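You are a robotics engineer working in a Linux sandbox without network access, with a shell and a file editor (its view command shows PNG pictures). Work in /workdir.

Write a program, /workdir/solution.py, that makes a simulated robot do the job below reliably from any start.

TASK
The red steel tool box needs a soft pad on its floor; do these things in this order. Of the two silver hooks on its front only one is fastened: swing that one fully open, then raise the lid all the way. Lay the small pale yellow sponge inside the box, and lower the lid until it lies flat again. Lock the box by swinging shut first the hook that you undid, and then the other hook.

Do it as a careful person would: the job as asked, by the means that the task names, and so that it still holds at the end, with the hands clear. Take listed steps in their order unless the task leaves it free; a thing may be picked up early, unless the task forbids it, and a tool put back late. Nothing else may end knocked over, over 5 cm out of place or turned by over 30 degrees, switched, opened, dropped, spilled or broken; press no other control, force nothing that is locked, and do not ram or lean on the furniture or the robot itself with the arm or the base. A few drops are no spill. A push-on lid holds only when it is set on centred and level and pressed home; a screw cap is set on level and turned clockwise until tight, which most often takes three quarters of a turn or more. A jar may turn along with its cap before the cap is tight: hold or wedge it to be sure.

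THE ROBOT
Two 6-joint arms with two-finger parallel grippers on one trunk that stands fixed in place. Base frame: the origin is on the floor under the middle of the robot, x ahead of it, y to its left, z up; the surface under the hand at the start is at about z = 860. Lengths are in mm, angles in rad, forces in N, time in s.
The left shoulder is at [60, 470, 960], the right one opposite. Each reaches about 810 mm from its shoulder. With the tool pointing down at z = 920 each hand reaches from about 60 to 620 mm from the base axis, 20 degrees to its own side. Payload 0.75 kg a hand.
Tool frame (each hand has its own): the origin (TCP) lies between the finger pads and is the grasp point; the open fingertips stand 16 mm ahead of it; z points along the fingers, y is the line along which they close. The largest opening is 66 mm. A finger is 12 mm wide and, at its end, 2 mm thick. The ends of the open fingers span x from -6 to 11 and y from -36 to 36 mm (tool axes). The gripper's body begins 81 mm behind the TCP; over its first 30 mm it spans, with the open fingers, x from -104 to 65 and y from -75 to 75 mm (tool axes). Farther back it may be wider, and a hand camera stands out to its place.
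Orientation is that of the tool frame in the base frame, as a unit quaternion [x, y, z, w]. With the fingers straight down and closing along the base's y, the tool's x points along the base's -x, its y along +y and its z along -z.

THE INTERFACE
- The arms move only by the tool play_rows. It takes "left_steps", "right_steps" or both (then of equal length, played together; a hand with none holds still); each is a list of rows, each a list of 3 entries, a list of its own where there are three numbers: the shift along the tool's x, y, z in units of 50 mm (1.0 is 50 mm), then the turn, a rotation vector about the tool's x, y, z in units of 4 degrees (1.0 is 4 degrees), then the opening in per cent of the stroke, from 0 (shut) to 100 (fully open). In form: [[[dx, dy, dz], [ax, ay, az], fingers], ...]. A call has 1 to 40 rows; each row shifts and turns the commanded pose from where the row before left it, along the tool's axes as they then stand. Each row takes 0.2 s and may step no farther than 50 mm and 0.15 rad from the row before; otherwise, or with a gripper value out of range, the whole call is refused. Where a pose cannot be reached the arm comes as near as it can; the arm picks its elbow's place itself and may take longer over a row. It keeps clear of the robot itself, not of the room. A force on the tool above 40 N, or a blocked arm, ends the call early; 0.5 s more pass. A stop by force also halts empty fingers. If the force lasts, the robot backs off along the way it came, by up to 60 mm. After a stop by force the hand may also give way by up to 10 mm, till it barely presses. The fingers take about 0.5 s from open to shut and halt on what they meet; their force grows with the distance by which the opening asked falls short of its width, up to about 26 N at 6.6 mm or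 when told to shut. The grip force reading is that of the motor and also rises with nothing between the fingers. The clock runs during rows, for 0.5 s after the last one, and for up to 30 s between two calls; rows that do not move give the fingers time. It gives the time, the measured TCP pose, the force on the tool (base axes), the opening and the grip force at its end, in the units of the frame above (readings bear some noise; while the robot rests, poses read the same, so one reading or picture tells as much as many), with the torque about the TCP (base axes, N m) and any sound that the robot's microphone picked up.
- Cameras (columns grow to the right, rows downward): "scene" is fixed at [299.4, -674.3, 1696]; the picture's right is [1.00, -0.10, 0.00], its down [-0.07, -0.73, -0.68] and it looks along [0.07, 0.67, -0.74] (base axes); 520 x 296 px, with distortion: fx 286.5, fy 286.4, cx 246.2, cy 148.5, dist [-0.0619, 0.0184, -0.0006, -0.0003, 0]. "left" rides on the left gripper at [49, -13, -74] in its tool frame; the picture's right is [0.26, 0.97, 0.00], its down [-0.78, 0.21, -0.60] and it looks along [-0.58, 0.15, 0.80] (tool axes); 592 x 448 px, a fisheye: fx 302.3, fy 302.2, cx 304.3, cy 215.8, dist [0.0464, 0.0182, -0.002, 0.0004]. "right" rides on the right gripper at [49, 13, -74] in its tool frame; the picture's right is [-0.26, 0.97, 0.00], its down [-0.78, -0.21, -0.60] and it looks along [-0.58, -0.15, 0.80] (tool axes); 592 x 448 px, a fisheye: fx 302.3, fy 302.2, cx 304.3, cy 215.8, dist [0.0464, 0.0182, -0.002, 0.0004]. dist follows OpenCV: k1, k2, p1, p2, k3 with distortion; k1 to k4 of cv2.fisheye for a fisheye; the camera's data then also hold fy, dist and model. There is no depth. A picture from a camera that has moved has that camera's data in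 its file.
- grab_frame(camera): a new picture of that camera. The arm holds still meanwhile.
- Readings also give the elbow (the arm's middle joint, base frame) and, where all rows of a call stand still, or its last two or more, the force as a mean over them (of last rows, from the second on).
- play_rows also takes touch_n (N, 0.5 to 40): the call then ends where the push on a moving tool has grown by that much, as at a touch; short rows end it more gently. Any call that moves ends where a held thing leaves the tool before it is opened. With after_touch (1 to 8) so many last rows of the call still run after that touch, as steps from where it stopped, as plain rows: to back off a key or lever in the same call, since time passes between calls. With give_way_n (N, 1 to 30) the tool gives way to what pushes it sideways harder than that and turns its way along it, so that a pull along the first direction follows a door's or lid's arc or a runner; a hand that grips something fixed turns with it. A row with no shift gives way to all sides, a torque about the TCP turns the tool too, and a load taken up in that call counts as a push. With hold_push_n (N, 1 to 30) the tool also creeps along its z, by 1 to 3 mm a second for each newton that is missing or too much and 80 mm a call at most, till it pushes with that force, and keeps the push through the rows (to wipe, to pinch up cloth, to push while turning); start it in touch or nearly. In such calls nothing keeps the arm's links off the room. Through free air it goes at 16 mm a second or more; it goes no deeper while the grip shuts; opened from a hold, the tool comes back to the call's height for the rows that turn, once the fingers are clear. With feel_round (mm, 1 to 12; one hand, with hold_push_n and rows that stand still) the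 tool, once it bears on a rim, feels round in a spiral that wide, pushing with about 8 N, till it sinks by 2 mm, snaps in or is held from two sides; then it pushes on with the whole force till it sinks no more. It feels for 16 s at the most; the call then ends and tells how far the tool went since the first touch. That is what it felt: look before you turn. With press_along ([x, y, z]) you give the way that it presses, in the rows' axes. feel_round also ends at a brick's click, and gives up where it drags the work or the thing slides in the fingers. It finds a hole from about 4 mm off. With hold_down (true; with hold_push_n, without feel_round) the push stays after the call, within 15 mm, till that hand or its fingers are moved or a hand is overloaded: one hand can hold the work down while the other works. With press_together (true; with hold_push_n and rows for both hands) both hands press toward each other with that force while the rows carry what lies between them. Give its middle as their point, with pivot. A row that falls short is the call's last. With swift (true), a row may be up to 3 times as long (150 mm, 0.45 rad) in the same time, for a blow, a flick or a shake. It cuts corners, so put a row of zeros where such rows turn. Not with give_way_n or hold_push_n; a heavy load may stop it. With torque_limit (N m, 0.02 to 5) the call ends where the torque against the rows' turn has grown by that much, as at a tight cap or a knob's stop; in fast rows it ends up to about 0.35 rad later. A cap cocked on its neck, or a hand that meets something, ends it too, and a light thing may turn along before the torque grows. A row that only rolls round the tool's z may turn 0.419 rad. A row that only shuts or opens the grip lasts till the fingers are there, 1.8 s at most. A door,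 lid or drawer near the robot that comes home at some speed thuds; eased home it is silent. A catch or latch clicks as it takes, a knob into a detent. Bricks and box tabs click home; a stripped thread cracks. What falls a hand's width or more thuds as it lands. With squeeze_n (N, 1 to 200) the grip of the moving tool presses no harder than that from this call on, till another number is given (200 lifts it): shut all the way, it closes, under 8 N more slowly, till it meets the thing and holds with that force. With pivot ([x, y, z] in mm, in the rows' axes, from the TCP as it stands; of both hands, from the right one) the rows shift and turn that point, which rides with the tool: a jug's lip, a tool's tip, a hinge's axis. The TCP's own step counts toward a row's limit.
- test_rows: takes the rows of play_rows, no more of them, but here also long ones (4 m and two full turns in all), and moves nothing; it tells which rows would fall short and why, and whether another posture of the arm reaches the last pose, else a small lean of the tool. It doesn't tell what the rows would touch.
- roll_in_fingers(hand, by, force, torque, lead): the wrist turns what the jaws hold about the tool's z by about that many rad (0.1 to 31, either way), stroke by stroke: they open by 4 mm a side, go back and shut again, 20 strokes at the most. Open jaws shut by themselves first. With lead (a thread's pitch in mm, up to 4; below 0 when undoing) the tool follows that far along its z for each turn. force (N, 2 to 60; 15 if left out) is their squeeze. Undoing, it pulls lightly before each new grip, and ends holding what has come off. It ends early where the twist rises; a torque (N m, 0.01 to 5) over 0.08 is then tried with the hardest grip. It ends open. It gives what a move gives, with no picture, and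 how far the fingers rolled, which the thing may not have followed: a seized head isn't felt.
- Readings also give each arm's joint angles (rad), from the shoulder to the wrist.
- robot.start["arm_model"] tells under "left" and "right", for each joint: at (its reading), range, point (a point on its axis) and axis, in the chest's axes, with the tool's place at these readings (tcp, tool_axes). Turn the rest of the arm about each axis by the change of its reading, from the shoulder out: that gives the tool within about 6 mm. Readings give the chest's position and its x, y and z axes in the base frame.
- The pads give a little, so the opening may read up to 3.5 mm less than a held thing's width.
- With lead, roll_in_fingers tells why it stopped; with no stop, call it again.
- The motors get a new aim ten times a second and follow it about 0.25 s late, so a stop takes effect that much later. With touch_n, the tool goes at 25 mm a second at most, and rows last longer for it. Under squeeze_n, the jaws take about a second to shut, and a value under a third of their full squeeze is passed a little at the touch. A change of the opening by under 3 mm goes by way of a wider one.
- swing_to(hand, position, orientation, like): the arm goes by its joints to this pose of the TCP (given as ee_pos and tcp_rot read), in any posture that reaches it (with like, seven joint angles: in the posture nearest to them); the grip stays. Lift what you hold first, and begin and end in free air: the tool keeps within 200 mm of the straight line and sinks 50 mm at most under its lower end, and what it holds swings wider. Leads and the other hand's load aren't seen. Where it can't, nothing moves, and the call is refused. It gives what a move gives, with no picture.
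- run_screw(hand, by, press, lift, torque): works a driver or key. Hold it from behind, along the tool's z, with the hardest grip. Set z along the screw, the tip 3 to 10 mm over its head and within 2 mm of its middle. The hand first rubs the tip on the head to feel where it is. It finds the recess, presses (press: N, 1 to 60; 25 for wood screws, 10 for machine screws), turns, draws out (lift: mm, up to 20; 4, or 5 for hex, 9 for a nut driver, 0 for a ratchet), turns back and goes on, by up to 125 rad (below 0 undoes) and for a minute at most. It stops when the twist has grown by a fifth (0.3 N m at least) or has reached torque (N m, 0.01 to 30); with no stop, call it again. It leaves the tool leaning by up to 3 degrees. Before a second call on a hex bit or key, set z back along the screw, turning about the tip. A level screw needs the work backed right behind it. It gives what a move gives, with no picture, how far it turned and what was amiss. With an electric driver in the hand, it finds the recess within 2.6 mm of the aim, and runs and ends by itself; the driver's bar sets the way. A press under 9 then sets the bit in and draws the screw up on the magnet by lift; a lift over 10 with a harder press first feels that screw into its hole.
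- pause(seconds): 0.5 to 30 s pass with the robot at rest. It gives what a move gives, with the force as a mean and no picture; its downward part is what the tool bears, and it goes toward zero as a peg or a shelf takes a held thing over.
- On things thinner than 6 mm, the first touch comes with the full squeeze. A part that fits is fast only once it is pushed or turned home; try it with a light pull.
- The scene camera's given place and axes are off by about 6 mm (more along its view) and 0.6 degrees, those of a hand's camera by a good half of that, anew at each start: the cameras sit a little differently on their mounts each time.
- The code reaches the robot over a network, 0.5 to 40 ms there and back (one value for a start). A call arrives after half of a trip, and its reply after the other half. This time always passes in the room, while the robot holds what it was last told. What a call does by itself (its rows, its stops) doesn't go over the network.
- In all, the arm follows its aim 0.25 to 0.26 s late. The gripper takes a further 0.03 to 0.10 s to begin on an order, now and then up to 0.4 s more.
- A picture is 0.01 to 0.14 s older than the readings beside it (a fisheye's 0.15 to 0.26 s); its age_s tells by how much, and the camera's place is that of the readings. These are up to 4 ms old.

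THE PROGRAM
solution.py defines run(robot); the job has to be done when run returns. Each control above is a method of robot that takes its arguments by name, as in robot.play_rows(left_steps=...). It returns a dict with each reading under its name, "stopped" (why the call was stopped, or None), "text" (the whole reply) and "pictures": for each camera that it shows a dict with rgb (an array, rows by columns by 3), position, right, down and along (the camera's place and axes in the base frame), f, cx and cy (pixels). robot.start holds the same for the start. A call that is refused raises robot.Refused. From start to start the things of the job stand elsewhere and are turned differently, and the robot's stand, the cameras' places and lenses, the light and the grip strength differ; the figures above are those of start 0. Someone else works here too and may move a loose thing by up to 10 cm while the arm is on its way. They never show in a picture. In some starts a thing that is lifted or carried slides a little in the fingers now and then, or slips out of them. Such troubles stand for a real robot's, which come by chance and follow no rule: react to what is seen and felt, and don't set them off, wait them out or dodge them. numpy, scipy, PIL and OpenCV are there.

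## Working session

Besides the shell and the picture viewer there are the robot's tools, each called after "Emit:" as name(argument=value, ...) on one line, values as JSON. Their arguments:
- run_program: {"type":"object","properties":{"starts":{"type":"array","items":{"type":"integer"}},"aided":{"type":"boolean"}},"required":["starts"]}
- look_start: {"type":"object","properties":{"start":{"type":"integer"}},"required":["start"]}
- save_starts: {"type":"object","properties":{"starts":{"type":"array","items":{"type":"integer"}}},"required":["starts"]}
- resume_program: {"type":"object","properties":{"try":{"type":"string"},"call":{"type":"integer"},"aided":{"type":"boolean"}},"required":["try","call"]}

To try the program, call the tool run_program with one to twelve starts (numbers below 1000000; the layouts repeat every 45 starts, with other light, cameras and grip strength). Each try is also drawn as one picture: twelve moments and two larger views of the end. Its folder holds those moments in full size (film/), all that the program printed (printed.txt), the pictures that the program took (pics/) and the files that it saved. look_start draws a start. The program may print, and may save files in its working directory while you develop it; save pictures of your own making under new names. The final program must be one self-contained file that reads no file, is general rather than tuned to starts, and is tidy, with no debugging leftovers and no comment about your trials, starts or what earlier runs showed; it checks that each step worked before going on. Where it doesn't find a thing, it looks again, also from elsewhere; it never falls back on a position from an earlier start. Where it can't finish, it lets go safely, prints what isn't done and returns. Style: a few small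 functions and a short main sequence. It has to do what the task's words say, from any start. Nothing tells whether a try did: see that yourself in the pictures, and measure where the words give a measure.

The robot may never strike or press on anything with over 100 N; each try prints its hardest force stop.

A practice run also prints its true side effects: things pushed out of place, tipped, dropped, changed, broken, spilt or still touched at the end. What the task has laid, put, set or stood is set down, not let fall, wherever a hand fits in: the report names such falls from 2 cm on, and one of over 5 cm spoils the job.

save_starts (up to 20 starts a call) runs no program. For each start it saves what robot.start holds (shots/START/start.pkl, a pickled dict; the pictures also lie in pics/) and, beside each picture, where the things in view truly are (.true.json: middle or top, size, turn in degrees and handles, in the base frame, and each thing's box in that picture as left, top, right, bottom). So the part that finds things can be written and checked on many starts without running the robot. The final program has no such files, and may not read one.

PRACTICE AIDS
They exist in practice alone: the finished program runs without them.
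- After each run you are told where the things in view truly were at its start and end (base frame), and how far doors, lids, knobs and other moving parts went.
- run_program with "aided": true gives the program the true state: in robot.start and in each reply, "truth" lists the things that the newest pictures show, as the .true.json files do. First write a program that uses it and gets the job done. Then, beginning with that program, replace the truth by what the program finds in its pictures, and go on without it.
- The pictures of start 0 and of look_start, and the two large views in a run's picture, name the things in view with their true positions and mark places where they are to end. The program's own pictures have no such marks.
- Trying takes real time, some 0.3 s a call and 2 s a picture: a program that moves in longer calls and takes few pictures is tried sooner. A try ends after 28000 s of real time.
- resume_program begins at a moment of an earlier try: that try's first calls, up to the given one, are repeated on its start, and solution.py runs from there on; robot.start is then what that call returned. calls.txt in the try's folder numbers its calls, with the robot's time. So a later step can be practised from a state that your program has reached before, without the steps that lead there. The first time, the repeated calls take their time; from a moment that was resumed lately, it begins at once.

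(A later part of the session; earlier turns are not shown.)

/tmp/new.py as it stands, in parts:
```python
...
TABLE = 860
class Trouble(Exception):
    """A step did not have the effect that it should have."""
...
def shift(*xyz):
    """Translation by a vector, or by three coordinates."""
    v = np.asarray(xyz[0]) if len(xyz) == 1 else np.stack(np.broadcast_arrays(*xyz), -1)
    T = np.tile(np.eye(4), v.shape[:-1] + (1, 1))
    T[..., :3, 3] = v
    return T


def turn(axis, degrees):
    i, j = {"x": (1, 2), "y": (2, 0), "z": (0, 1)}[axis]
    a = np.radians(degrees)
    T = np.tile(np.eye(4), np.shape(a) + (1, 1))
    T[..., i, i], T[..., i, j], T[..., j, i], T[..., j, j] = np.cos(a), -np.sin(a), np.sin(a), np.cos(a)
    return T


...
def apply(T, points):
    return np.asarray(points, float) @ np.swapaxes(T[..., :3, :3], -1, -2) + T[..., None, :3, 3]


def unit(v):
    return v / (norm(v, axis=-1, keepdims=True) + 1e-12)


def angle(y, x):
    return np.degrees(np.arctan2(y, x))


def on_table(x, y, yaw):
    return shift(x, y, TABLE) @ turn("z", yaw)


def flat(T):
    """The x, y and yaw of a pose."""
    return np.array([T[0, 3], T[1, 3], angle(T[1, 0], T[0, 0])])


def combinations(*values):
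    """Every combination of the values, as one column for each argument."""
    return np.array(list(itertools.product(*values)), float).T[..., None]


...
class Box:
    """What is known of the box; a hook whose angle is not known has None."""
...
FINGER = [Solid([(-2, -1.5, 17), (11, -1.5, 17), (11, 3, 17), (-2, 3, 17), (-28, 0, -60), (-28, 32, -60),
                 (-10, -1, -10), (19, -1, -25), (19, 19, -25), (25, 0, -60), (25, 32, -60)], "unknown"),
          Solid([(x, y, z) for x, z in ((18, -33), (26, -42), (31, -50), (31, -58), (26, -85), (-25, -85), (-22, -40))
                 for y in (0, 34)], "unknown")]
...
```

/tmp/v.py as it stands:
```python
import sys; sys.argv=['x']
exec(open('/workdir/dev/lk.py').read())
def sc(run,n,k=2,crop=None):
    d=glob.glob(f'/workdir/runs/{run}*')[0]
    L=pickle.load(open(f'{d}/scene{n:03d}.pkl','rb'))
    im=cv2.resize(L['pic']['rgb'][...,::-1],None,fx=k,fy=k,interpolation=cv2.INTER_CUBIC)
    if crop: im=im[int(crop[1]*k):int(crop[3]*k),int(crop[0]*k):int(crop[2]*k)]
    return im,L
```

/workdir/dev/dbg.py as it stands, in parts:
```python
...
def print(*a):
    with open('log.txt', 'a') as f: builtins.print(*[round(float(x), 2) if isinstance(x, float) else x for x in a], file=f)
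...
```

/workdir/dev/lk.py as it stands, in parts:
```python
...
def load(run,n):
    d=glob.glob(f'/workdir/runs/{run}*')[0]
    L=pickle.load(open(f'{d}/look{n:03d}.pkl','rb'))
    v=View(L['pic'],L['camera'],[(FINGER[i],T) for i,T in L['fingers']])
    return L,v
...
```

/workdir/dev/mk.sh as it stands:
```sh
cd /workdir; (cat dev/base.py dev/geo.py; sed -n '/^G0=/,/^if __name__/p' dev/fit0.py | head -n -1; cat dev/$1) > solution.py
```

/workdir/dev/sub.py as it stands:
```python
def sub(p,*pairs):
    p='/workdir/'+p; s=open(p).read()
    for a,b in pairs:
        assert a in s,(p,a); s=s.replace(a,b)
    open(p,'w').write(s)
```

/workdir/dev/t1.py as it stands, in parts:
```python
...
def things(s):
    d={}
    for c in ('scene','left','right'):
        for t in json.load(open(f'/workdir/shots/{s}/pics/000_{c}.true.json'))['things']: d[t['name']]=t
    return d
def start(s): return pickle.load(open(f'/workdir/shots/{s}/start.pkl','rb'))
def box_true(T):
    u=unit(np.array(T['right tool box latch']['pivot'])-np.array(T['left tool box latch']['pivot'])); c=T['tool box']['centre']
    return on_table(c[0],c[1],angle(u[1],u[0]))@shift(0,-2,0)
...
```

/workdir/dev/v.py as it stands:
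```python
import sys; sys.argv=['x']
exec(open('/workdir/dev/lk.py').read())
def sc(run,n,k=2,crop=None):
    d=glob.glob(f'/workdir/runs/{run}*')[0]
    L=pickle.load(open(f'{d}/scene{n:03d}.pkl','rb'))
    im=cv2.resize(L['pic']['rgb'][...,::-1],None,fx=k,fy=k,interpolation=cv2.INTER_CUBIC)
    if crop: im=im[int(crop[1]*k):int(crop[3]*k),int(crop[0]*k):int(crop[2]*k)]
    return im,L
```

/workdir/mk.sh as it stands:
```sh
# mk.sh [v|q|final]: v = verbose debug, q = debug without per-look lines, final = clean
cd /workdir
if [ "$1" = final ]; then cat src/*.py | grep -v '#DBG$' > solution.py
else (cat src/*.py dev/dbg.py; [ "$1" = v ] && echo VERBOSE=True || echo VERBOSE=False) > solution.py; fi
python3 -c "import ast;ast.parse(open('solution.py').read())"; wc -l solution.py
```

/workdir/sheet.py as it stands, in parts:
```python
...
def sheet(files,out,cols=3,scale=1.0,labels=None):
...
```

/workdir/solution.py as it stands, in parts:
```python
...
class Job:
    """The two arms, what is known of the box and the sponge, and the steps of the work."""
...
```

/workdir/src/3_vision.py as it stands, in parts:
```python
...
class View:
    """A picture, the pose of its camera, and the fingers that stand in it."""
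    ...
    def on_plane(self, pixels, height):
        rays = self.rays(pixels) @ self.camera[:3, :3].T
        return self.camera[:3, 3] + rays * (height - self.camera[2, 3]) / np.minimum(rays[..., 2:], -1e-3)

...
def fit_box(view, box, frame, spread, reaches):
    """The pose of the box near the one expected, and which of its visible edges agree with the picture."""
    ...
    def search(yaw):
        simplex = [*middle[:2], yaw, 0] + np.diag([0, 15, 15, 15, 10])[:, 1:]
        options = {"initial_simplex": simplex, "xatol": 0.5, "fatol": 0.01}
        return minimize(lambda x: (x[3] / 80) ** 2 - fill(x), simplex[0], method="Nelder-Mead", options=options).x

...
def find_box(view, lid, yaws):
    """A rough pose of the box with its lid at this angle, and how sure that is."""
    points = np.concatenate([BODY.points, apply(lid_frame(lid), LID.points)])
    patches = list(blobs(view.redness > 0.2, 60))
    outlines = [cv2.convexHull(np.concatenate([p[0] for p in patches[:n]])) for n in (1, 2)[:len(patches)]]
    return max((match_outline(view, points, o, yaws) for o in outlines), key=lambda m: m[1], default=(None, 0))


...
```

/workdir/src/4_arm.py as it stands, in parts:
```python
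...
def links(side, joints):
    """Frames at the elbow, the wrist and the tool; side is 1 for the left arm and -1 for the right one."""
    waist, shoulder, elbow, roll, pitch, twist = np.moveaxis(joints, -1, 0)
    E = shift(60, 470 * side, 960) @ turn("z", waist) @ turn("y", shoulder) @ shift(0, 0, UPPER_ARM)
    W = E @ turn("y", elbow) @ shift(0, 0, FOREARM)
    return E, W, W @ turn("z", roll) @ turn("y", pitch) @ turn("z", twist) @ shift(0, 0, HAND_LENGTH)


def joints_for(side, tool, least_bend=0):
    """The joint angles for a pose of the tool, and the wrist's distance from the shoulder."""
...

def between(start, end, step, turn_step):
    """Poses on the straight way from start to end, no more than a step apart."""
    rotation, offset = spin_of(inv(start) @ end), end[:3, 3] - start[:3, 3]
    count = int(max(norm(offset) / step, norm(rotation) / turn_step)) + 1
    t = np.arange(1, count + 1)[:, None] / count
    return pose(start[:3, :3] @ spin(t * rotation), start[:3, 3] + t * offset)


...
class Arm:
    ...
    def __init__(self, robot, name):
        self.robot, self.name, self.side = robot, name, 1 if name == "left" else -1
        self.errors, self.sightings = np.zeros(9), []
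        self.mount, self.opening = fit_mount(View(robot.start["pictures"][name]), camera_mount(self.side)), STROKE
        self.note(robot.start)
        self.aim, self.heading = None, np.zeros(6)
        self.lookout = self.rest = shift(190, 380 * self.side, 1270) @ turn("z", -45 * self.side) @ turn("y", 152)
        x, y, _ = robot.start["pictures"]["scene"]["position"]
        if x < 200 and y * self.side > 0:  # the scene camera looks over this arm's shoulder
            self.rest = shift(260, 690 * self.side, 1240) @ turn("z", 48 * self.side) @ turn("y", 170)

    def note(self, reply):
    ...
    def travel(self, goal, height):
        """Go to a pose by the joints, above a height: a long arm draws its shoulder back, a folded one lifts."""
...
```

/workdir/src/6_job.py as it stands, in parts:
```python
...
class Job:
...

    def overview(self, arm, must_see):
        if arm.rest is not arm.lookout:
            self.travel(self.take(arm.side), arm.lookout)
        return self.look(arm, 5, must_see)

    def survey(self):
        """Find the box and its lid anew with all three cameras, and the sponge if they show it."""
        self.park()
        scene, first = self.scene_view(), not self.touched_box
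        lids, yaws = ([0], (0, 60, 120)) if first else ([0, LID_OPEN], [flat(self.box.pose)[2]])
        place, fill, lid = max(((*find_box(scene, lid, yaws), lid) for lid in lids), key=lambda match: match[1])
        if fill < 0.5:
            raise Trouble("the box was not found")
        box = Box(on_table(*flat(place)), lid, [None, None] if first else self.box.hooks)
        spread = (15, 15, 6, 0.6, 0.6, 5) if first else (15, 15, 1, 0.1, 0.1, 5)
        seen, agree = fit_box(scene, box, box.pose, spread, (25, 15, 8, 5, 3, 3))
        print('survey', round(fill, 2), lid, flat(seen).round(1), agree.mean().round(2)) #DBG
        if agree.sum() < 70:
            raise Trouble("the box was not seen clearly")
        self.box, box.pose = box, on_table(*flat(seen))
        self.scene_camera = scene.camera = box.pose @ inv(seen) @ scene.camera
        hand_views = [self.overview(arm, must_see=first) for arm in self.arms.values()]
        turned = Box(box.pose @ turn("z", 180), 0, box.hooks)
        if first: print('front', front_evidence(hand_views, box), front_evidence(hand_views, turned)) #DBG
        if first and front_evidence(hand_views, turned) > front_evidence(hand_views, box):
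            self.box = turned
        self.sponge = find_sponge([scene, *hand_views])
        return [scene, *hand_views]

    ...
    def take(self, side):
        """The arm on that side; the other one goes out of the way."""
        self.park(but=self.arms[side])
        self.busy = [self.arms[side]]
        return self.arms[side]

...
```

View /tmp/a.png

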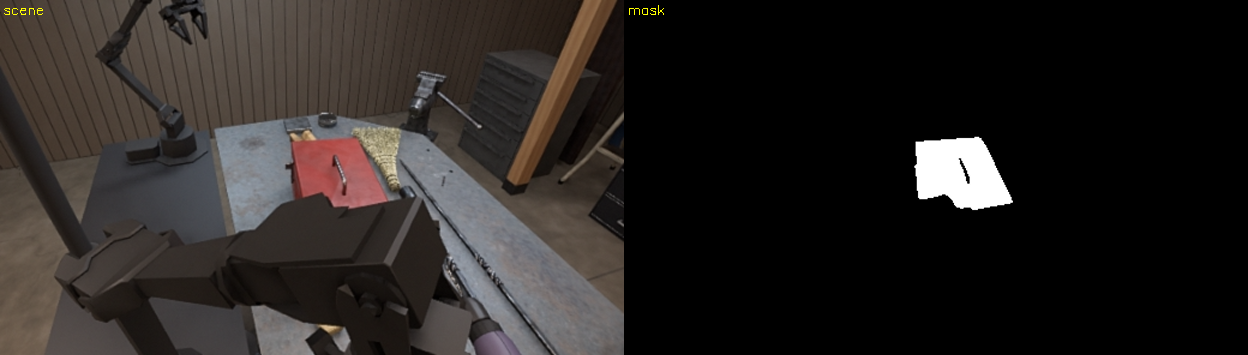

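```bash
cd /workdir && cat > /tmp/q.py <<'EOF'
exec(open('/workdir/dev/v.py').read())
def hidden(side,tool,eye,pts,r=55):
    E,W,T=[k[:3,3] for k in links(side,joints_for(side,tool)[0])]
    S=np.array([60,470*side,960.])
    body=np.concatenate([np.linspace(a,b,7) for a,b in ((S,E),(E,W),(W,T))])
    return (norm(np.cross(unit(pts-eye)[:,None],body-eye),axis=-1).min(1)<r).mean()
grid=combinations(range(250,651,50),range(-300,401,50),(880,1020))[...,0].T
for n in range(45):
    eye=np.array(start(n)['pictures']['scene']['position']); B=box_true(things(n))
    bp=apply(B,combinations(range(-200,201,50),range(-100,101,50),(0,167))[...,0].T)
    row=[]
    for side in (1,-1):
        look=shift(190, 380 * side, 1270) @ turn("z", -45 * side) @ turn("y", 152)
        out=shift(260, 690 * side, 1240) @ turn("z", 48 * side) @ turn("y", 170)
        h=[hidden(side,t,eye,p) for p in (grid,bp) for t in (look,out)]
        old=eye[0]<200 and eye[1]*side>0
        if max(h)>0.02 or old: row.append(f"{'LR'[side<0]}{'*' if old else ' '} grid {h[0]:.2f} {h[1]:.2f} box {h[2]:.2f} {h[3]:.2f}")
    if row: print(n,eye.round(),*row)
EOF
python3 /tmp/q.py
```

```text
2 [  81. -930. 1922.] R* grid 0.09 0.07 box 0.00 0.00
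4 [ 199. -794. 2080.] R* grid 0.01 0.00 box 0.00 0.00
5 [ 152. -551. 1790.] R* grid 0.03 0.00 box 0.00 0.00
6 [ 318.  978. 1740.] L  grid 0.00 0.04 box 0.00 0.00
14 [-100.  600. 1632.] L* grid 0.49 0.11 box 0.80 0.03
18 [-251. -834. 1851.] R* grid 0.37 0.12 box 0.56 0.02
19 [-198. -384. 1707.] R* grid 0.02 0.00 box 0.06 0.00
21 [-178.  507. 1676.] L* grid 0.27 0.02 box 0.20 0.00
27 [  92.  862. 2072.] L* grid 0.04 0.03 box 0.00 0.00
28 [ -90. -783. 1970.] R* grid 0.16 0.01 box 0.12 0.00
31 [ -98. -720. 2047.] R* grid 0.10 0.00 box 0.02 0.00
32 [ 126. -520. 1829.] R* grid 0.03 0.00 box 0.00 0.00
35 [ -40.  442. 1808.] L* grid 0.10 0.00 box 0.02 0.00
37 [  77.  511. 1829.] L* grid 0.07 0.00 box 0.00 0.00
38 [ -18. -924. 1874.] R* grid 0.24 0.16 box 0.20 0.00
39 [  24. -640. 1648.] R* grid 0.56 0.01 box 0.74 0.00
42 [  316. -1064.  1816.] R  grid 0.00 0.04 box 0.00 0.00
44 [  82. -576. 1734.] R* grid 0.10 0.00 box 0.00 0.00
```

```bash
cd /workdir && cat runs/032_start90/pics/007_scene.json; echo; python3 - <<'EOF'
import glob,json,pickle,numpy as np
for d in sorted(glob.glob('runs/0[23][0123]_*'),key=lambda d:int(d.split('start')[1])%45):
    n=int(d.split('start')[1])
    if n<45: continue
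    a=np.array(json.load(open(d+'/pics/000_scene.json'))['position']); b=np.array(json.load(open(f'shots/{n%45}/pics/000_scene.json'))['position'])
    if np.linalg.norm(a-b)>40: print(n,n%45,a.round(),b.round())
F=pickle.load(open('runs/032_start90/follows.pkl','rb'))
for f in F[:3]: print(f['side'],f['start'].round(),f['got'].round())
EOF
```

```text
{"position": [177.6, -745.0, 1558.2], "right": [0.9594, -0.2819, 0.0], "down": [-0.1714, -0.5835, -0.7938], "along": [0.2238, 0.7616, -0.6081], "f": 291.0, "cx": 246.2, "cy": 148.5, "fy": 290.8, "dist": [-0.0619, 0.0184, -0.0006, -0.0003, 0], "model": "radial", "age_s": 0.043}
90 0 [ 178. -745. 1558.] [ 299. -674. 1696.]
91 1 [ 855. -598. 1605.] [ 929. -226. 1796.]
92 2 [ 350. -995. 1908.] [  81. -930. 1922.]
93 3 [-107.  386. 1792.] [ 526. -797. 1567.]
93 3 [-107.  386. 1792.] [ 526. -797. 1567.]
50 5 [ -12. -963. 1836.] [ 152. -551. 1790.]
96 6 [ 418. -542. 1867.] [ 318.  978. 1740.]
51 6 [ 186. -830. 2045.] [ 318.  978. 1740.]
52 7 [1010.  -48. 1779.] [ 925. -282. 1798.]
53 8 [ 218. -782. 2089.] [ 229. -655. 1737.]
99 9 [1158.  116. 1762.] [ 682.  646. 1777.]
54 9 [1607.  162. 1729.] [ 682.  646. 1777.]
55 10 [ 975. -117. 1856.] [1176. -290. 1580.]
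56 11 [ 701. -738. 1619.] [1434. -271. 1862.]
57 12 [ -13.  752. 1586.] [ 322. -715. 1643.]
57 12 [ -13.  752. 1586.] [ 322. -715. 1643.]
59 14 [ -39. -691. 2070.] [-100.  600. 1632.]
60 15 [ 690. -608. 1757.] [1012. -794. 1900.]
61 16 [1254. -523. 1881.] [1140. -118. 1629.]
62 17 [1054. -453. 1616.] [ 980. -572. 1582.]
63 18 [ 323. -719. 1689.] [-251. -834. 1851.]
64 19 [ 239.  727. 1717.] [-198. -384. 1707.]
65 20 [ 175.  511. 1856.] [ 413.  819. 1639.]
66 21 [ 186. -557. 1816.] [-178.  507. 1676.]
112 22 [ 917. -267. 1868.] [1023. -513. 1624.]
113 23 [ 859. -536. 1700.] [ 937.    2. 1805.]
114 24 [1148. -134. 1704.] [ 820. -626. 1694.]
115 25 [1128. -776. 1812.] [ 928.  -21. 1835.]
116 26 [1128. -203. 1573.] [ 909.  160. 1836.]
117 27 [-234. -313. 1739.] [  92.  862. 2072.]
118 28 [-317.  649. 1958.] [ -90. -783. 1970.]
74 29 [ -248. -1220.  2029.] [ 534. -766. 1618.]
119 29 [-133.  390. 1751.] [ 534. -766. 1618.]
120 30 [ 945. -188. 1766.] [ 872. -585. 1619.]
121 31 [ 374. -631. 1799.] [ -98. -720. 2047.]
122 32 [ 355. -635. 1778.] [ 126. -520. 1829.]
123 33 [ -61. -699. 2077.] [ 318. 1098. 2190.]
79 34 [ 790. -517. 1828.] [1027. -280. 1808.]
79 34 [ 790. -517. 1828.] [1027. -280. 1808.]
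80 35 [ 361. -763. 1631.] [ -40.  442. 1808.]
80 35 [ 361. -763. 1631.] [ -40.  442. 1808.]
81 36 [1145. -180. 1611.] [ 888.  -71. 1808.]
82 37 [-286.  408. 1626.] [  77.  511. 1829.]
83 38 [ 178. -596. 1790.] [ -18. -924. 1874.]
84 39 [ -88.  545. 1687.] [  24. -640. 1648.]
85 40 [ 988. -444. 1638.] [ 987. -280. 1724.]
86 41 [ 839.  382. 1851.] [ 979. -125. 1846.]
87 42 [ 258.  604. 1650.] [  316. -1064.  1816.]
88 43 [ 802. -645. 1606.] [1054.  109. 1714.]
89 44 [  99. -940. 1904.] [  82. -576. 1734.]
1 [ -0.  -8.  80.   0. 109.  -0.] [-20. -28.  72. -13. 110.  19.]
-1 [ 49.  11.  48.   0. 122.  49.] [-48.   3.  52.  -0. 115.   0.]
```

```bash
cd /workdir && cat > dev/rest.py <<'EOF'
exec(open('/workdir/dev/v.py').read())
E={}
for f in glob.glob('/workdir/shots/*/pics/000_scene.json')+glob.glob('/workdir/runs/*/pics/000_scene.json'):
    n=int(f.split('/')[3].split('start')[-1]); E[n]=np.array(json.load(open(f))['position'])
BT={n:box_true(things(n)) for n in range(45)}
S=[]
for n,e in E.items():
    v=apply(inv(BT[n%45]),[e])[0]-[0,0,60]; S.append((angle(v[0],-v[1]),angle(v[2],norm(v[:2])),norm(v)))
S=np.array(S); print(len(S),S.min(0),S.max(0), np.percentile(S,[10,90],axis=0))
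rng=np.random.default_rng(0); cases=[]
for k in range(600):
    n=rng.integers(45); az,el,d=rng.uniform(S.min(0),S.max(0)); 
    if abs(az)<20 and rng.random()<.5: continue
    az,el=np.radians([az,el]); cases.append((n,apply(BT[n],[(d*np.cos(el)*np.sin(az),-d*np.cos(el)*np.cos(az),60+d*np.sin(el))])[0]))
cases+=[(n%45,e) for n,e in E.items()]
def gaps(side,tool,eye,pts):
    El,W,T=[k[:3,3] for k in links(side,joints_for(side,tool)[0])]
    body=np.concatenate([np.linspace(a,b,7) for a,b in (([60,470*side,960.],El),(El,W),(W,T))])
    return norm(np.cross(unit(pts-eye)[:,None],body-eye),axis=-1).min(1)
grid=combinations(range(250,651,50),range(-300,401,50),(880,1020))[...,0].T
boxp=combinations(range(-200,201,50),range(-100,101,50),(0,167))[...,0].T
def cand(side):
    c={'look':shift(190, 380 * side, 1270) @ turn("z", -45 * side) @ turn("y", 152)}
    for w in (20,48,75,100): c[f'out{w}']=links(side,np.array([w*side,3,52,0,115,0]))[2]
    for w in (0,48,90): c[f'fold{w}']=links(side,np.array([w*side,-28,72,0,110,0]))[2]
    for w in (20,48,75): c[f'low{w}']=links(side,np.array([w*side,-40,110,0,50,0]))[2]
    for w in (48,75): c[f'long{w}']=links(side,np.array([w*side,35,50,0,45,0]))[2]
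    return c
names=list(cand(1)); print({k:v[:3,3].round().tolist() for k,v in cand(1).items()})
G=np.array([[[(gaps(s,t,e,grid)<80).mean() for t in cand(s).values()] for s in (1,-1)] for n,e in cases])
H=np.array([[[(gaps(s,t,e,apply(BT[n],boxp))<60).mean() for t in cand(s).values()] for s in (1,-1)] for n,e in cases])
pickle.dump((names,cases,G,H),open('/tmp/rest.pkl','wb'))
old=np.array([[H[i,j,names.index('out48') if e[0]<200 and e[1]*s>0 else 0] for j,s in enumerate((1,-1))] for i,(n,e) in enumerate(cases)]).max(1)
rep=lambda h:[(h>t).mean().round(3) for t in (0.05,0.2,0.4)]
print('old',rep(old))
res=[]
for r in (1,2):
    for sub in itertools.combinations(range(1,len(names)),r):
        idx=[0,*sub]; pick=(G[:,:,idx]+0.02*(np.arange(len(idx))>0)).argmin(2); h=np.take_along_axis(H[:,:,idx],pick[...,None],2)[...,0].max(1)
        res.append((h.mean(),[names[i] for i in idx],rep(h)))
for r in sorted(res)[:6]+[r for r in sorted(res) if len(r[1])==2][:8]: print(round(r[0],4),r[1],*r[2])
EOF
python3 dev/rest.py
```

```text
96 [-82.29  34.54 895.55] [  84.48   64.91 1910.47] [[ -66.61   39.32  978.93]
 [  75.46   59.32 1492.94]]
{'look': [190.0, 380.0, 1270.0], 'out20': [339.0, 571.0, 1241.0], 'out48': [258.0, 690.0, 1241.0], 'out75': [137.0, 756.0, 1241.0], 'out100': [9.0, 762.0, 1241.0], 'fold0': [212.0, 470.0, 1266.0], 'fold48': [162.0, 583.0, 1266.0], 'fold90': [60.0, 622.0, 1266.0], 'low20': [303.0, 558.0, 1197.0], 'low48': [233.0, 662.0, 1197.0], 'low75': [127.0, 719.0, 1197.0], 'long48': [480.0, 936.0, 1108.0], 'long75': [222.0, 1076.0, 1108.0]}
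old [np.float64(0.074), np.float64(0.045), np.float64(0.022)]
0.0002 ['look', 'fold0', 'long75'] 0.002 0.0 0.0
0.0002 ['look', 'fold48', 'long75'] 0.002 0.0 0.0
0.0002 ['look', 'fold90', 'long75'] 0.002 0.0 0.0
0.0002 ['look', 'long48', 'long75'] 0.002 0.0 0.0
0.0002 ['look', 'long75'] 0.002 0.0 0.0
0.0002 ['look', 'low20', 'long75'] 0.002 0.0 0.0
0.0002 ['look', 'long75'] 0.002 0.0 0.0
0.0013 ['look', 'long48'] 0.011 0.0 0.0
0.0073 ['look', 'out100'] 0.029 0.013 0.003
0.01 ['look', 'out75'] 0.038 0.019 0.005
0.0125 ['look', 'low75'] 0.046 0.024 0.01
0.0131 ['look', 'low48'] 0.051 0.027 0.008
0.0142 ['look', 'out48'] 0.059 0.024 0.01
0.0167 ['look', 'low20'] 0.072 0.032 0.011
```

```bash
cd /workdir && python3 - <<'EOF'
s=open('dev/rest.py').read()
a=s.index("    for w in (20,48,75,100)"); b=s.index("    return c")
s=s[:a]+"""    for w in (45,70,90,110,135): c[f'out{w}']=links(side,np.array([w*side,3,52,0,115,0]))[2]
    for w in (45,70,90,110): c[f'mid{w}']=links(side,np.array([w*side,5,75,0,70,0]))[2]
    for w in (45,90): c[f'flat{w}']=links(side,np.array([w*side,-25,115,0,45,0]))[2]
"""+s[b:]
s=s.replace("rep=lambda h:[(h>t).mean().round(3)","rep=lambda h:[float((h>t).mean().round(3))")
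open('dev/rest.py','w').write(s)
EOF
python3 dev/rest.py
```

```text
96 [-82.29  34.54 895.55] [  84.48   64.91 1910.47] [[ -66.61   39.32  978.93]
 [  75.46   59.32 1492.94]]
{'look': [190.0, 380.0, 1270.0], 'out45': [270.0, 680.0, 1241.0], 'out70': [161.0, 749.0, 1241.0], 'out90': [60.0, 766.0, 1241.0], 'out110': [-41.0, 749.0, 1241.0], 'out135': [-150.0, 680.0, 1241.0], 'mid45': [358.0, 768.0, 1144.0], 'mid70': [204.0, 867.0, 1144.0], 'mid90': [60.0, 892.0, 1144.0], 'mid110': [-84.0, 867.0, 1144.0], 'flat45': [281.0, 691.0, 1096.0], 'flat90': [60.0, 782.0, 1096.0]}Traceback (most recent call last):
  File "/workdir/dev/rest.py", line 32, in <module>
    old=np.array([[H[i,j,names.index('out48') if e[0]<200 and e[1]*s>0 else 0] for j,s in enumerate((1,-1))] for i,(n,e) in enumerate(cases)]).max(1)
                         ~~~~~~~~~~~^^^^^^^^^
ValueError: 'out48' is not in list
```

```bash
cd /workdir && sed -i "s/names.index('out48')/names.index('out45')/" dev/rest.py && python3 dev/rest.py | tail -15
```

```text
old [0.082, 0.048, 0.026]
0.0031 ['look', 'out135', 'mid90'] 0.021 0.003 0.0
0.0032 ['look', 'out135', 'mid110'] 0.022 0.003 0.0
0.0033 ['look', 'out135', 'mid70'] 0.021 0.003 0.0
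0.0033 ['look', 'mid90', 'mid110'] 0.024 0.003 0.0
0.0033 ['look', 'mid70', 'mid110'] 0.024 0.003 0.0
0.0034 ['look', 'mid110'] 0.024 0.003 0.0
0.0034 ['look', 'mid110'] 0.024 0.003 0.0
0.0045 ['look', 'mid90'] 0.026 0.008 0.0
0.005 ['look', 'out135'] 0.024 0.005 0.002
0.0067 ['look', 'out110'] 0.027 0.013 0.003
0.0068 ['look', 'mid70'] 0.03 0.013 0.003
0.0081 ['look', 'out90'] 0.034 0.016 0.003
0.0087 ['look', 'flat45'] 0.042 0.014 0.002
0.0096 ['look', 'mid45'] 0.038 0.019 0.003
```

```bash
cd /workdir && cat > /tmp/q.py <<'EOF'
exec(open('/workdir/dev/v.py').read())
f='/workdir/runs/032_start90/pics/007_scene.png'
J=json.load(open(f[:-3]+'json')); J['rgb']=cv2.imread(f)[...,::-1]; v=View(J)
print(v.on_plane(np.array([[50,165],[95,158]])/1.2,0), v.on_plane(np.array([[216,128],[335,116],[255,350]])/1.2,860))
sheet([cv2.imread(f'/workdir/shots/{n}/pics/000_scene.png') for n in (6,14,9,42)],'/tmp/a.png',2,1,['6','14','9','42'])
EOF
python3 /tmp/q.py
```

```text
[[-1071.76  1921.87     0.  ]
 [ -731.8   1922.88     0.  ]] [[ 219.1   543.1   860.  ]
 [ 721.81  503.71  860.  ]
 [ 195.18 -395.44  860.  ]]
```

View /tmp/a.png

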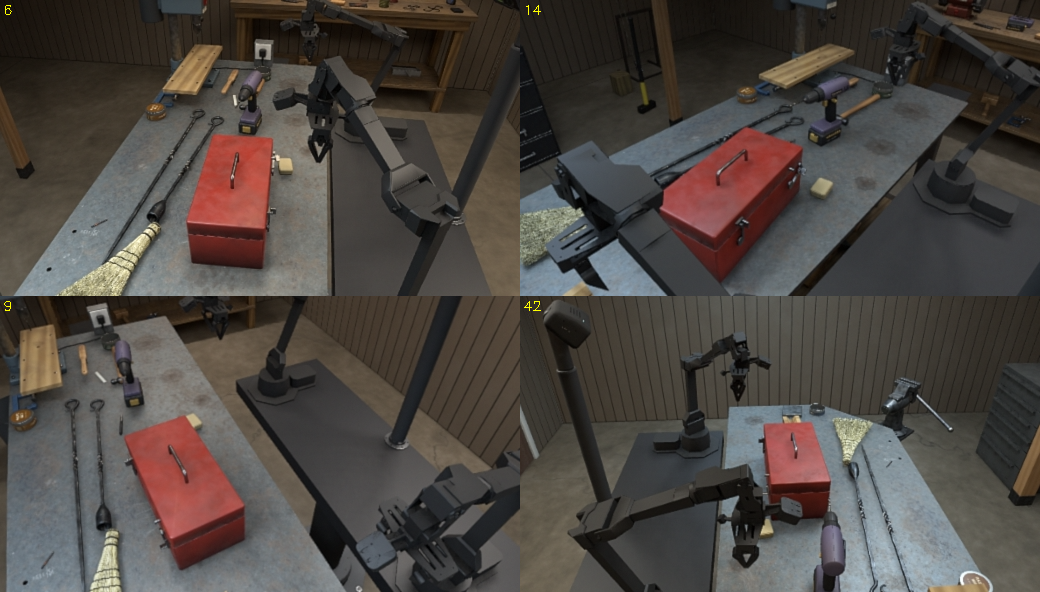

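```bash
cd /workdir && cat > /tmp/q.py <<'EOF'
exec(open('/workdir/dev/v.py').read())
import re
np.set_printoptions(precision=0)
for d in sorted(glob.glob('/workdir/runs/03[12]*')+glob.glob('/workdir/runs/021*')):
    n=int(d.split('start')[1]); B=flat(box_true(things(n%45))); row=[]
    for k in (0,1 if n!=90 else 0):
        L=pickle.load(open(f'{d}/look{k:03d}.pkl','rb')); v=View(L['pic'],L['camera'],[(FINGER[i],T) for i,T in L['fingers']])
        p,fill=find_box(v,0,(0,60,120)); e=flat(p)-B; e[2]=(e[2]+90)%180-90
        row.append(f"{L['name'][0]} {fill:.2f} {e} z{p[2,3]-TABLE:.0f}")
    print(d[14:],re.search(r'survey (\S+)',open(d+'/log.txt').read())[1],*row,sep=' | ')
EOF
python3 /tmp/q.py
```

```text
021_start54 | 0.95 | l 0.97 [27. 25.  2.] z0 | r 0.94 [ -8. -40.  -3.] z-10
021_start55 | 0.98 | l 0.88 [-26.  40.  -1.] z-10 | r 0.94 [20.  7. -5.] z4
021_start56 | 0.98 | l 0.94 [ 4. 20.  3.] z-6 | r 0.91 [-33.  31.   2.] z2
021_start57 | 0.97 | l 0.87 [29. -8.  9.] z2 | r 0.95 [  8. -14.  -1.] z2
021_start60 | 0.99 | l 0.94 [-29. -21.   1.] z4 | r 0.84 [-39.  23.   2.] z-1
021_start61 | 0.99 | l 0.90 [55. 10. 15.] z1 | r 0.95 [ 6. -8. -2.] z2
021_start62 | 0.98 | l 0.93 [ 29. -13.   6.] z5 | r 0.94 [-21.  12.   3.] z-2
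021_start63 | 0.99 | l 0.95 [-8.  8.  3.] z-3 | r 0.88 [-15. -22.  -1.] z-8
021_start64 | 0.97 | l 0.85 [3. 6. 0.] z-3 | r 0.94 [-16. -12.   2.] z-5
021_start65 | 0.97 | l 0.87 [-11.  26.  -1.] z-6 | r 0.97 [ 4. -3. -2.] z3
021_start66 | 0.98 | l 0.93 [36. -1.  4.] z8 | r 0.87 [-7. 16. -3.] z1
021_start93 | 0.98 | l 0.93 [ 22. -15.   1.] z9 | r 0.88 [-22. -32.  -1.] z-9
031_start74 | 0.98 | l 0.95 [-24.  17.  -1.] z-8 | r 0.86 [ -5. -47.   1.] z-9
031_start79 | 0.98 | l 0.94 [-10.  34.   1.] z-10 | r 0.96 [-17. -20.  -4.] z-9
031_start80 | 0.97 | l 0.94 [-6. -4. -2.] z-0 | r 0.86 [-28.  -2.  -2.] z-7
031_start81 | 0.99 | l 0.95 [-24. -21.  -1.] z3 | r 0.91 [-24.   2.   2.] z-4
031_start82 | 0.98 | l 0.97 [-37. -20.  -1.] z-2 | r 0.88 [ 56. -24. -21.] z-2
031_start83 | 0.98 | l 0.96 [-21.  -3.   1.] z-4 | r 0.85 [ -3. -15.  -1.] z-6
031_start84 | 0.98 | l 0.96 [10.  3.  4.] z6 | r 0.81 [-43.  22.   5.] z-2
031_start85 | 0.99 | l 0.93 [ -5. -22.  -2.] z6 | r 0.83 [ 48.  24. -21.] z0
031_start86 | 0.99 | l 0.95 [18. 44.  9.] z-8 | r 0.96 [ -7. -17.   0.] z-7
031_start87 | 0.98 | l 0.95 [-7. 18.  0.] z-3 | r 0.82 [-32.   2.   3.] z-7
031_start88 | 0.98 | l 0.90 [ 6. 49.  8.] z-7 | r 0.95 [-2.  0. -1.] z-0
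031_start89 | 0.99 | l 0.93 [-12. -32.  -0.] z6 | r 0.85 [ 33.  -3. -13.] z-2
032_start79 | 0.98 | l 0.94 [-8. 34.  1.] z-9 | r 0.97 [-17. -18.  -3.] z-9
032_start80 | 0.97 | l 0.95 [-6. -5. -2.] z-1 | r 0.86 [-28.  -2.  -2.] z-7
032_start90 | 0.6 | l 0.84 [-29.  -7.  -1.] z-4 | l 0.84 [-29.  -7.  -1.] z-4
032_start91 | 0.98 | l 0.84 [ 18. -43.   9.] z3 | r 0.97 [ 11. -20.  -5.] z-1
032_start96 | 0.98 | l 0.97 [-9. -4.  6.] z1 | r 0.84 [ 74.   7. -29.] z-0
032_start99 | 0.98 | l 0.97 [29. 28.  2.] z-0 | r 0.96 [ -7. -38.  -3.] z-11
```

```bash
cd /workdir && python3 - <<'EOF'
exec(open('dev/sub.py').read())
sub('src/4_arm.py',
('''        self.lookout = self.rest = shift(190, 380 * self.side, 1270) @ turn("z", -45 * self.side) @ turn("y", 152)
        x, y, _ = robot.start["pictures"]["scene"]["position"]
        if x < 200 and y * self.side > 0:  # the scene camera looks over this arm's shoulder
            self.rest = shift(260, 690 * self.side, 1240) @ turn("z", 48 * self.side) @ turn("y", 170)
''','''        self.lookout = shift(190, 380 * self.side, 1270) @ turn("z", -45 * self.side) @ turn("y", 152)
        aside = [links(self.side, np.array([waist * self.side, 3, 52, 0, 115, 0]))[2] for waist in (45, 90, 135)]
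        eye = np.array(robot.start["pictures"]["scene"]["position"])
        self.rest = min([self.lookout, *aside], key=lambda rest: round(hidden_share(self.side, rest, eye), 1))
'''),
('''def between(start, end, step, turn_step):''','''def hidden_share(side, tool, eye):
    """The share of the work space that an arm hides from a camera."""
    corners = [(60, 470 * side, 960), *(T[:3, 3] for T in links(side, joints_for(side, tool)[0]))]
    arm = np.linspace(corners[:-1], corners[1:], 7).reshape(-1, 3)
    space = combinations(range(250, 651, 50), range(-300, 401, 50), (TABLE + 20, TABLE + 160))[..., 0].T
    return (norm(np.cross(unit(space - eye)[:, None], arm - eye), axis=-1).min(1) < 80).mean()


def between(start, end, step, turn_step):'''))
sub('src/6_job.py',
('''    def overview(self, arm, must_see):
        if arm.rest is not arm.lookout:
            self.travel(self.take(arm.side), arm.lookout)
        return self.look(arm, 5, must_see)
''','''    def lookouts(self):
        """Each arm in turn, in the pose from which its camera overlooks the table."""
        for arm in self.arms.values():
            if arm.rest is not arm.lookout:
                self.travel(self.take(arm.side), arm.lookout)
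            yield arm

    def outline_box(self, scene, lids, yaws):
        """A rough pose of the box, and its lid's angle; the hands look too if the scene camera's view is poor."""
        matches = []
        for view in itertools.chain([scene], (arm.view() for arm in self.lookouts())):
            matches += [(*find_box(view, lid, yaws), lid) for lid in lids]
            place, fill, lid = max(matches, key=lambda match: match[1])
            print('outline', round(fill, 2), lid) #DBG
            if fill > 0.9:
                break
        if fill < 0.5:
            raise Trouble("the box was not found")
        return on_table(*flat(place)), lid
'''),
('''        place, fill, lid = max(((*find_box(scene, lid, yaws), lid) for lid in lids), key=lambda match: match[1])
        if fill < 0.5:
            raise Trouble("the box was not found")
        box = Box(on_table(*flat(place)), lid, [None, None] if first else self.box.hooks)
''','''        box = Box(*self.outline_box(scene, lids, yaws), [None, None] if first else self.box.hooks)
'''),
("print('survey', round(fill, 2), lid, flat","print('survey', flat"),
("[self.overview(arm, must_see=first) for arm in self.arms.values()]","[self.look(arm, 5, must_see=first) for arm in self.lookouts()]"))
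EOF
cat > /tmp/q.py <<'EOF'
exec(open('/workdir/dev/v.py').read())
names,cases,G,H=pickle.load(open('/tmp/rest.pkl','rb'))
def gaps(side,tool,eye,pts):
    El,W,T=[k[:3,3] for k in links(side,joints_for(side,tool)[0])]
    body=np.concatenate([np.linspace(a,b,7) for a,b in (([60,470*side,960.],El),(El,W),(W,T))])
    return norm(np.cross(unit(pts-eye)[:,None],body-eye),axis=-1).min(1)
boxp=combinations(range(-200,201,50),range(-100,101,50),(0,167))[...,0].T
BT={n:box_true(things(n)) for n in range(45)}
C={s:[shift(190, 380 * s, 1270) @ turn("z", -45 * s) @ turn("y", 152)]+[links(s,np.array([w*s,3,52,0,115,0]))[2] for w in (45,90,135)] for s in (1,-1)}
g=np.array([[[hidden_share(s,t,e) for t in C[s]] for s in (1,-1)] for n,e in cases])
h=np.array([[[(gaps(s,t,e,apply(BT[n],boxp))<60).mean() for t in C[s]] for s in (1,-1)] for n,e in cases])
for lab,k in (('round1',g.round(1)),('exact',g),('cost',g+0.02*np.arange(4)),('max.05',np.maximum(g,.05))):
    p=k.argmin(2); r=np.take_along_axis(h,p[...,None],2)[...,0].max(1); print(lab,[float((r>t).mean().round(3)) for t in (.05,.2,.4)],np.bincount(p.max(1))/len(p))
print([(n,e.round().tolist(),g.round(1)[i].argmin(1).tolist()) for i,(n,e) in enumerate(cases) if i>=600 and g.round(1)[i].argmin(1).max()>1])
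# occlusion test
rng=np.random.default_rng(1); np.set_printoptions(precision=0)
for d in ['/workdir/runs/032_start90']+sorted(glob.glob('/workdir/runs/031*')):
    n=int(d.split('start')[1]); B=flat(box_true(things(n%45)))
    f=sorted(glob.glob(d+'/pics/*scene.png'))[1]; J=json.load(open(f[:-3]+'json')); im=cv2.imread(f)[...,::-1].copy(); J['rgb']=im
    if n!=90:
        px=np.argwhere(View(J).redness>0.2)[:,::-1]; a=rng.uniform(0,6.28); u=np.array([np.cos(a),np.sin(a)]); t=np.percentile(px@u,55)
        yy,xx=np.mgrid[:im.shape[0],:im.shape[1]]; im[(xx*u[0]+yy*u[1]>t)]=(50,48,45)
    v=View(J); m=[find_box(v,0,(0,60,120))]
    for k in (0,1):
        L=pickle.load(open(f'{d}/look{k:03d}.pkl','rb')); m.append(find_box(View(L['pic'],L['camera']),0,(0,60,120)))
        if m[-1][1]>0.9: break
    p=max(m,key=lambda k:k[1])[0]; box=Box(on_table(*flat(p)),0,[None,None]); seen,ag=fit_box(v,box,box.pose,(15,15,6,.6,.6,5),(25,15,8,5,3,3))
    w=lambda e:np.r_[e[:2],(e[2]+90)%180-90]
    print(n,round(m[0][1],2),w(flat(p)-B),'->',w(flat(seen)-B),round(seen[2,3]-TABLE),ag.sum(),len(ag))
EOF
python3 /tmp/q.py
```

```text
round1 [0.022, 0.006, 0.002] [0.68 0.18 0.11 0.04]
exact [0.024, 0.003, 0.0] [0.54 0.21 0.14 0.11]
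cost [0.024, 0.005, 0.002] [0.61 0.23 0.11 0.05]
max.05 [0.024, 0.003, 0.0] [0.68 0.16 0.11 0.05]
[(5, [-12.0, -963.0, 1836.0], [0, 2]), (28, [-317.0, 649.0, 1958.0], [3, 0]), (44, [99.0, -940.0, 1904.0], [0, 2]), (39, [-88.0, 545.0, 1687.0], [2, 0])]
90 0.6 [-30.  -7.  -1.] -> [ 8. -6. -0.] -3 155 289
74 0.69 [-24.  17.  -1.] -> [-12.  22.   1.] 2 128 258
79 0.59 [-10.  34.   1.] -> [-17.  13.  -0.] 3 180 432
80 0.7 [-6. -4. -2.] -> [-3.  9.  0.] 7 181 282
81 0.72 [-24. -21.  -1.] -> [-14.  -1.   0.] 2 206 460
82 0.66 [-37. -20.  -1.] -> [-3.  5. -0.] 3 187 304
83 0.6 [-21.  -3.   1.] -> [ 2. -4. -0.] 4 170 295
84 0.59 [10.  3.  4.] -> [-14.  -1.  -0.] -3 125 298
85 0.69 [ -5. -22.  -2.] -> [11. -8.  1.] -7 245 448
86 0.58 [18. 44.  9.] -> [ 1. 10.  0.] 0 187 415
87 0.61 [-7. 18.  0.] -> [-3. -5. -0.] 3 165 293
88 0.56 [-2.  0. -1.] -> [-9.  8.  0.] -3 120 286
89 0.61 [-12. -32.  -0.] -> [-18.  -8.   1.] 0 129 294
```

```bash
cd /workdir && sed -i 's/key=lambda rest: round(hidden_share(self.side, rest, eye), 1))/key=lambda rest: max(hidden_share(self.side, rest, eye), 0.05))/' src/4_arm.py && bash mk.sh v && cat >> solution.py <<'EOF'
_init = Job.__init__
def init(self, robot):
    _init(self, robot); e = robot.start['pictures']['scene']['position']
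    if norm(np.subtract(e, [24, -640, 1648])) < 30:
        print('FAULT worst rest')
        for a in self.arms.values(): a.rest = a.lookout
    print('rests', *[a.rest[:3, 3].round() for a in self.arms.values()])
Job.__init__ = init
EOF
```

```text
1247 solution.py
```

Emit:
run_program(starts=[90,118,39], aided=true)

```text
start 90: the program ran to its end; ended at 487 s after 182 calls; force stops 0; side effects: none; picture: runs/033_start90/film.png
truly, at the start (base frame, mm): left tool box latch middle [383.0, 28.0, 974.0], turned to 0.0 degrees (shut 0.0, open 60.0); tool box lid middle [470.0, -103.0, 1017.0], turned to -0.0 degrees (shut 0.0, open 105.0); waxing sponge middle [350.0, -370.0, 874.0]; tool box middle [472.0, -103.0, 922.0], turned -100.0 degrees; right tool box latch middle [339.0, -231.0, 955.0], turned to 60.0 degrees (shut 0.0, open 60.0); steel bench block middle [530.0, 470.0, 870.0], turned -97.0 degrees; wooden vee block middle [515.0, 330.0, 876.0], turned -86.0 degrees; drill chuck middle [527.0, -531.0, 1058.0], turned to 0.0 degrees (shut 0.0, open 360.0)
truly, at the end (base frame, mm): left tool box latch middle [376.0, 35.0, 974.0], turned to 0.1 degrees (shut 0.0, open 60.0); tool box lid middle [462.0, -97.0, 1017.0], turned to -0.0 degrees (shut 0.0, open 105.0); tool box middle [465.0, -97.0, 922.0], turned -100.0 degrees; right tool box latch middle [336.0, -202.0, 974.0], turned to 0.0 degrees (shut 0.0, open 60.0)
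truly, parts that move: left tool box latch turns from 0 (shut) to 60 (open) degrees: 0 at the start, 0 to 60 on the way, 0.1 at the end; tool box lid turns from 0 (shut) to 105 (open) degrees: -0 at the start, -0 to 105 on the way, -0 at the end; right tool box latch turns from 0 (shut) to 60 (open) degrees: 60 at the start, -0 to 60 on the way, 0 at the end; drill chuck turns from 0 (shut) to 360 (open) degrees: 0 at the start, 0 to 0 on the way, 0 at the end; drill battery release latch turns from 0 (shut) to 14 (open) degrees: -0 at the start, -0 to -0 on the way, -0 at the end; drill trigger slides from 0 (shut) to 8 (open) mm: -0 at the start, -0 to -0 on the way, -0 at the end; drill direction switch slides from -5 (shut) to 5 (open) mm: 5 at the start, 5 to 5 on the way, 5 at the end

start 118: the program ran to its end; ended at 550 s after 199 calls; force stops 0; side effects: none; picture: runs/033_start118/film.png
truly, at the start (base frame, mm): left tool box latch middle [369.0, 199.0, 974.0], turned to 0.0 degrees (shut 0.0, open 60.0); tool box lid middle [478.0, 85.0, 1017.0], turned to -0.0 degrees (shut 0.0, open 105.0); waxing sponge middle [350.0, -170.0, 874.0]; tool box middle [480.0, 85.0, 922.0], turned -89.0 degrees; right tool box latch middle [372.0, -64.0, 955.0], turned to 60.0 degrees (shut 0.0, open 60.0); drill direction switch middle [509.0, -429.0, 1024.0], slid to 5.0 (shut -5.0, open 5.0); cordless drill middle [514.0, -429.0, 998.0], turned 82.0 degrees; drill trigger middle [517.0, -407.0, 1015.0], slid to -0.0 (shut 0.0, open 8.0); drill chuck middle [528.0, -331.0, 1058.0], turned to 0.0 degrees (shut 0.0, open 360.0); drill battery middle [514.0, -424.0, 884.0], turned 82.0 degrees; wooden vee block middle [515.0, 530.0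, 876.0], turned -86.0 degrees; drill battery release latch middle [522.0, -368.0, 886.0], turned to -0.0 degrees (shut 0.0, open 14.0); ball-peen hammer middle [532.0, -698.0, 873.0], turned 86.0 degrees; steel bench block middle [530.0, 670.0, 870.0], turned -97.0 degrees
truly, at the end (base frame, mm): left tool box latch middle [371.0, 201.0, 974.0], turned to 0.1 degrees (shut 0.0, open 60.0); tool box lid middle [480.0, 87.0, 1017.0], turned to -0.0 degrees (shut 0.0, open 105.0); tool box middle [482.0, 87.0, 922.0], turned -89.0 degrees; right tool box latch middle [374.0, -39.0, 974.0], turned to 0.0 degrees (shut 0.0, open 60.0); drill chuck middle [528.0, -331.0, 1058.0], turned to 0.0 degrees (shut 0.0, open 360.0); drill direction switch middle [509.0, -429.0, 1024.0], slid to 5.0 (shut -5.0, open 5.0); drill trigger middle [517.0, -407.0, 1015.0], slid to -0.0 (shut 0.0, open 8.0); cordless drill middle [514.0, -429.0, 998.0], turned 82.0 degrees
truly, parts that move: left tool box latch turns from 0 (shut) to 60 (open) degrees: 0 at the start, 0 to 60 on the way, 0.1 at the end; tool box lid turns from 0 (shut) to 105 (open) degrees: -0 at the start, -0 to 105 on the way, -0 at the end; right tool box latch turns from 0 (shut) to 60 (open) degrees: 60 at the start, -0 to 60 on the way, 0 at the end; drill direction switch slides from -5 (shut) to 5 (open) mm: 5 at the start, 5 to 5 on the way, 5 at the end; drill trigger slides from 0 (shut) to 8 (open) mm: -0 at the start, -0 to -0 on the way, -0 at the end; drill chuck turns from 0 (shut) to 360 (open) degrees: 0 at the start, 0 to 0 on the way, 0 at the end; drill battery release latch turns from 0 (shut) to 14 (open) degrees: -0 at the start, -0 to -0 on the way, -0 at the end

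start 39: the program ran to its end; ended at 466 s after 187 calls; force stops 0; side effects: none; picture: runs/033_start39/film.png
truly, at the start (base frame, mm): left tool box latch middle [379.0, 232.0, 974.0], turned to 0.0 degrees (shut 0.0, open 60.0); tool box lid middle [486.0, 116.0, 1017.0], turned to -0.0 degrees (shut 0.0, open 105.0); waxing sponge middle [350.0, -70.0, 874.0]; tool box middle [488.0, 116.0, 922.0], turned -90.0 degrees; right tool box latch middle [377.0, -31.0, 955.0], turned to 60.0 degrees (shut 0.0, open 60.0); cordless drill middle [514.0, -329.0, 998.0], turned 82.0 degrees; drill chuck middle [528.0, -231.0, 1058.0], turned to 0.0 degrees (shut 0.0, open 360.0); ball-peen hammer middle [532.0, -598.0, 873.0], turned 86.0 degrees; drill battery middle [514.0, -324.0, 884.0], turned 82.0 degrees; drill battery release latch middle [522.0, -268.0, 886.0], turned to -0.0 degrees (shut 0.0, open 14.0); soapstone stick middle [620.0, -540.0, 862.0], turned -75.0 degrees
truly, at the end (base frame, mm): left tool box latch middle [381.0, 235.0, 974.0], turned to 0.1 degrees (shut 0.0, open 60.0); tool box lid middle [489.0, 121.0, 1017.0], turned to -0.0 degrees (shut 0.0, open 105.0); tool box middle [491.0, 121.0, 922.0], turned -90.0 degrees; right tool box latch middle [383.0, -5.0, 974.0], turned to 0.0 degrees (shut 0.0, open 60.0); drill direction switch middle [509.0, -329.0, 1024.0], slid to 5.0 (shut -5.0, open 5.0); cordless drill middle [514.0, -329.0, 998.0], turned 82.0 degrees; drill trigger middle [517.0, -307.0, 1015.0], slid to -0.0 (shut 0.0, open 8.0); drill chuck middle [528.0, -231.0, 1058.0], turned to 0.0 degrees (shut 0.0, open 360.0)
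truly, parts that move: left tool box latch turns from 0 (shut) to 60 (open) degrees: 0 at the start, 0 to 60 on the way, 0.1 at the end; tool box lid turns from 0 (shut) to 105 (open) degrees: -0 at the start, -0 to 105 on the way, -0 at the end; right tool box latch turns from 0 (shut) to 60 (open) degrees: 60 at the start, -0 to 60 on the way, 0 at the end; drill chuck turns from 0 (shut) to 360 (open) degrees: 0 at the start, 0 to 0 on the way, 0 at the end; drill battery release latch turns from 0 (shut) to 14 (open) degrees: -0 at the start, -0 to -0 on the way, -0 at the end; drill direction switch slides from -5 (shut) to 5 (open) mm: 5 at the start, 5 to 5 on the way, 5 at the end; drill trigger slides from 0 (shut) to 8 (open) mm: -0 at the start, -0 to -0 on the way, -0 at the end
```

```bash
cd /workdir && cp bak/final_023.py solution.py && cp -r src bak/src_033 && python3 dev/sm.py 033 | grep -v -E 'mind|track|plan' | cut -c1-130; cat runs/033_start39/log.txt | grep -E 'survey|scene' | head -20 | cut -c1-80
```

```text
## 033_start118
    rests [-150.  680. 1241.] [ 190. -380. 1270.]
   findboxandspon outline 0.97 0
   lowerlid pinch 11.4 [-0.5 -0.2 -4. ]
   drawhandsback Done.
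## 033_start39
    FAULT worst rest
    rests [ 190.  380. 1270.] [ 190. -380. 1270.]
   findboxandspon outline 0.84 0
   findboxandspon outline 0.96 0
   shuthookthatwa sweep -2.3 -2.3 3.6 -0.4 0.5 -0.2 0.1 0.9 0.4 -1.5
   drawhandsback Done.
## 033_start90
    rests [ 190.  380. 1270.] [  60. -766. 1241.]
   findboxandspon outline 0.99 0
   lowerlid pinch 11.8 [-0.   1.  -4.4]
   putboxback scene17 219/255 [-6.4 -8.3 -0.1] [ 5.4 -5.1]
   putboxback scene19 214/262 [-4.8 -8.4  0.3] [ 5.  -4.7]
   drawhandsback Done.
survey [477.9 125.   90. ] 0.59
  scene1 202/421 [ 0.3 -0.1  0. ] [-10.2   8.7]
  scene2 227/419 [ 2.7 -2.   0.4] [-10.1  11.4]
  scene3 232/419 [ 0.4 -0.1 -0. ] [-10.1  11. ]
  scene4 177/370 [ 1.7 -3.4 -0.1] [-12.6   6.3]
  scene5 178/370 [-0.2  0.1 -0.1] [-12.4   6.5]
  scene6 158/338 [ 0.  0. -0.] [-12.4   6.5]
  scene7 191/371 [ 1.  -0.1  0.2] [-12.5   5.5]
  scene8 177/355 [-0.6  0.1 -0.2] [-12.3   6.1]
  scene9 221/369 [-2.1  2.  -0.1] [-12.3   8.1]
  scene10 227/368 [ 0.2 -0.2 -0.1] [-12.6   7.9]
  scene11 193/348 [ 0.1 -1.6 -0.5] [-12.1   5.9]
  scene12 198/349 [-0.   0.1  0.2] [-12.    5.9]
  scene13 207/360 [-1.4 -0.8 -0.2] [-12.8   5.3]
  scene14 237/325 [ 0.5  0.1 -0.2] [-12.7   4.7]
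  scene15 237/326 [-0.1 -0.2  0.1] [-12.8   4.8]
  scene16 168/278 [-0.9  0.3  0.1] [-12.5   5.7]
  scene17 183/323 [ 2.3 -0.9  0.7] [-11.   10.8]
  scene18 183/323 [ 0.6 -0.2  0. ] [-11.2  10.2]
  scene19 174/329 [-4.6  3.   0.2] [-10.2   8.6]
```

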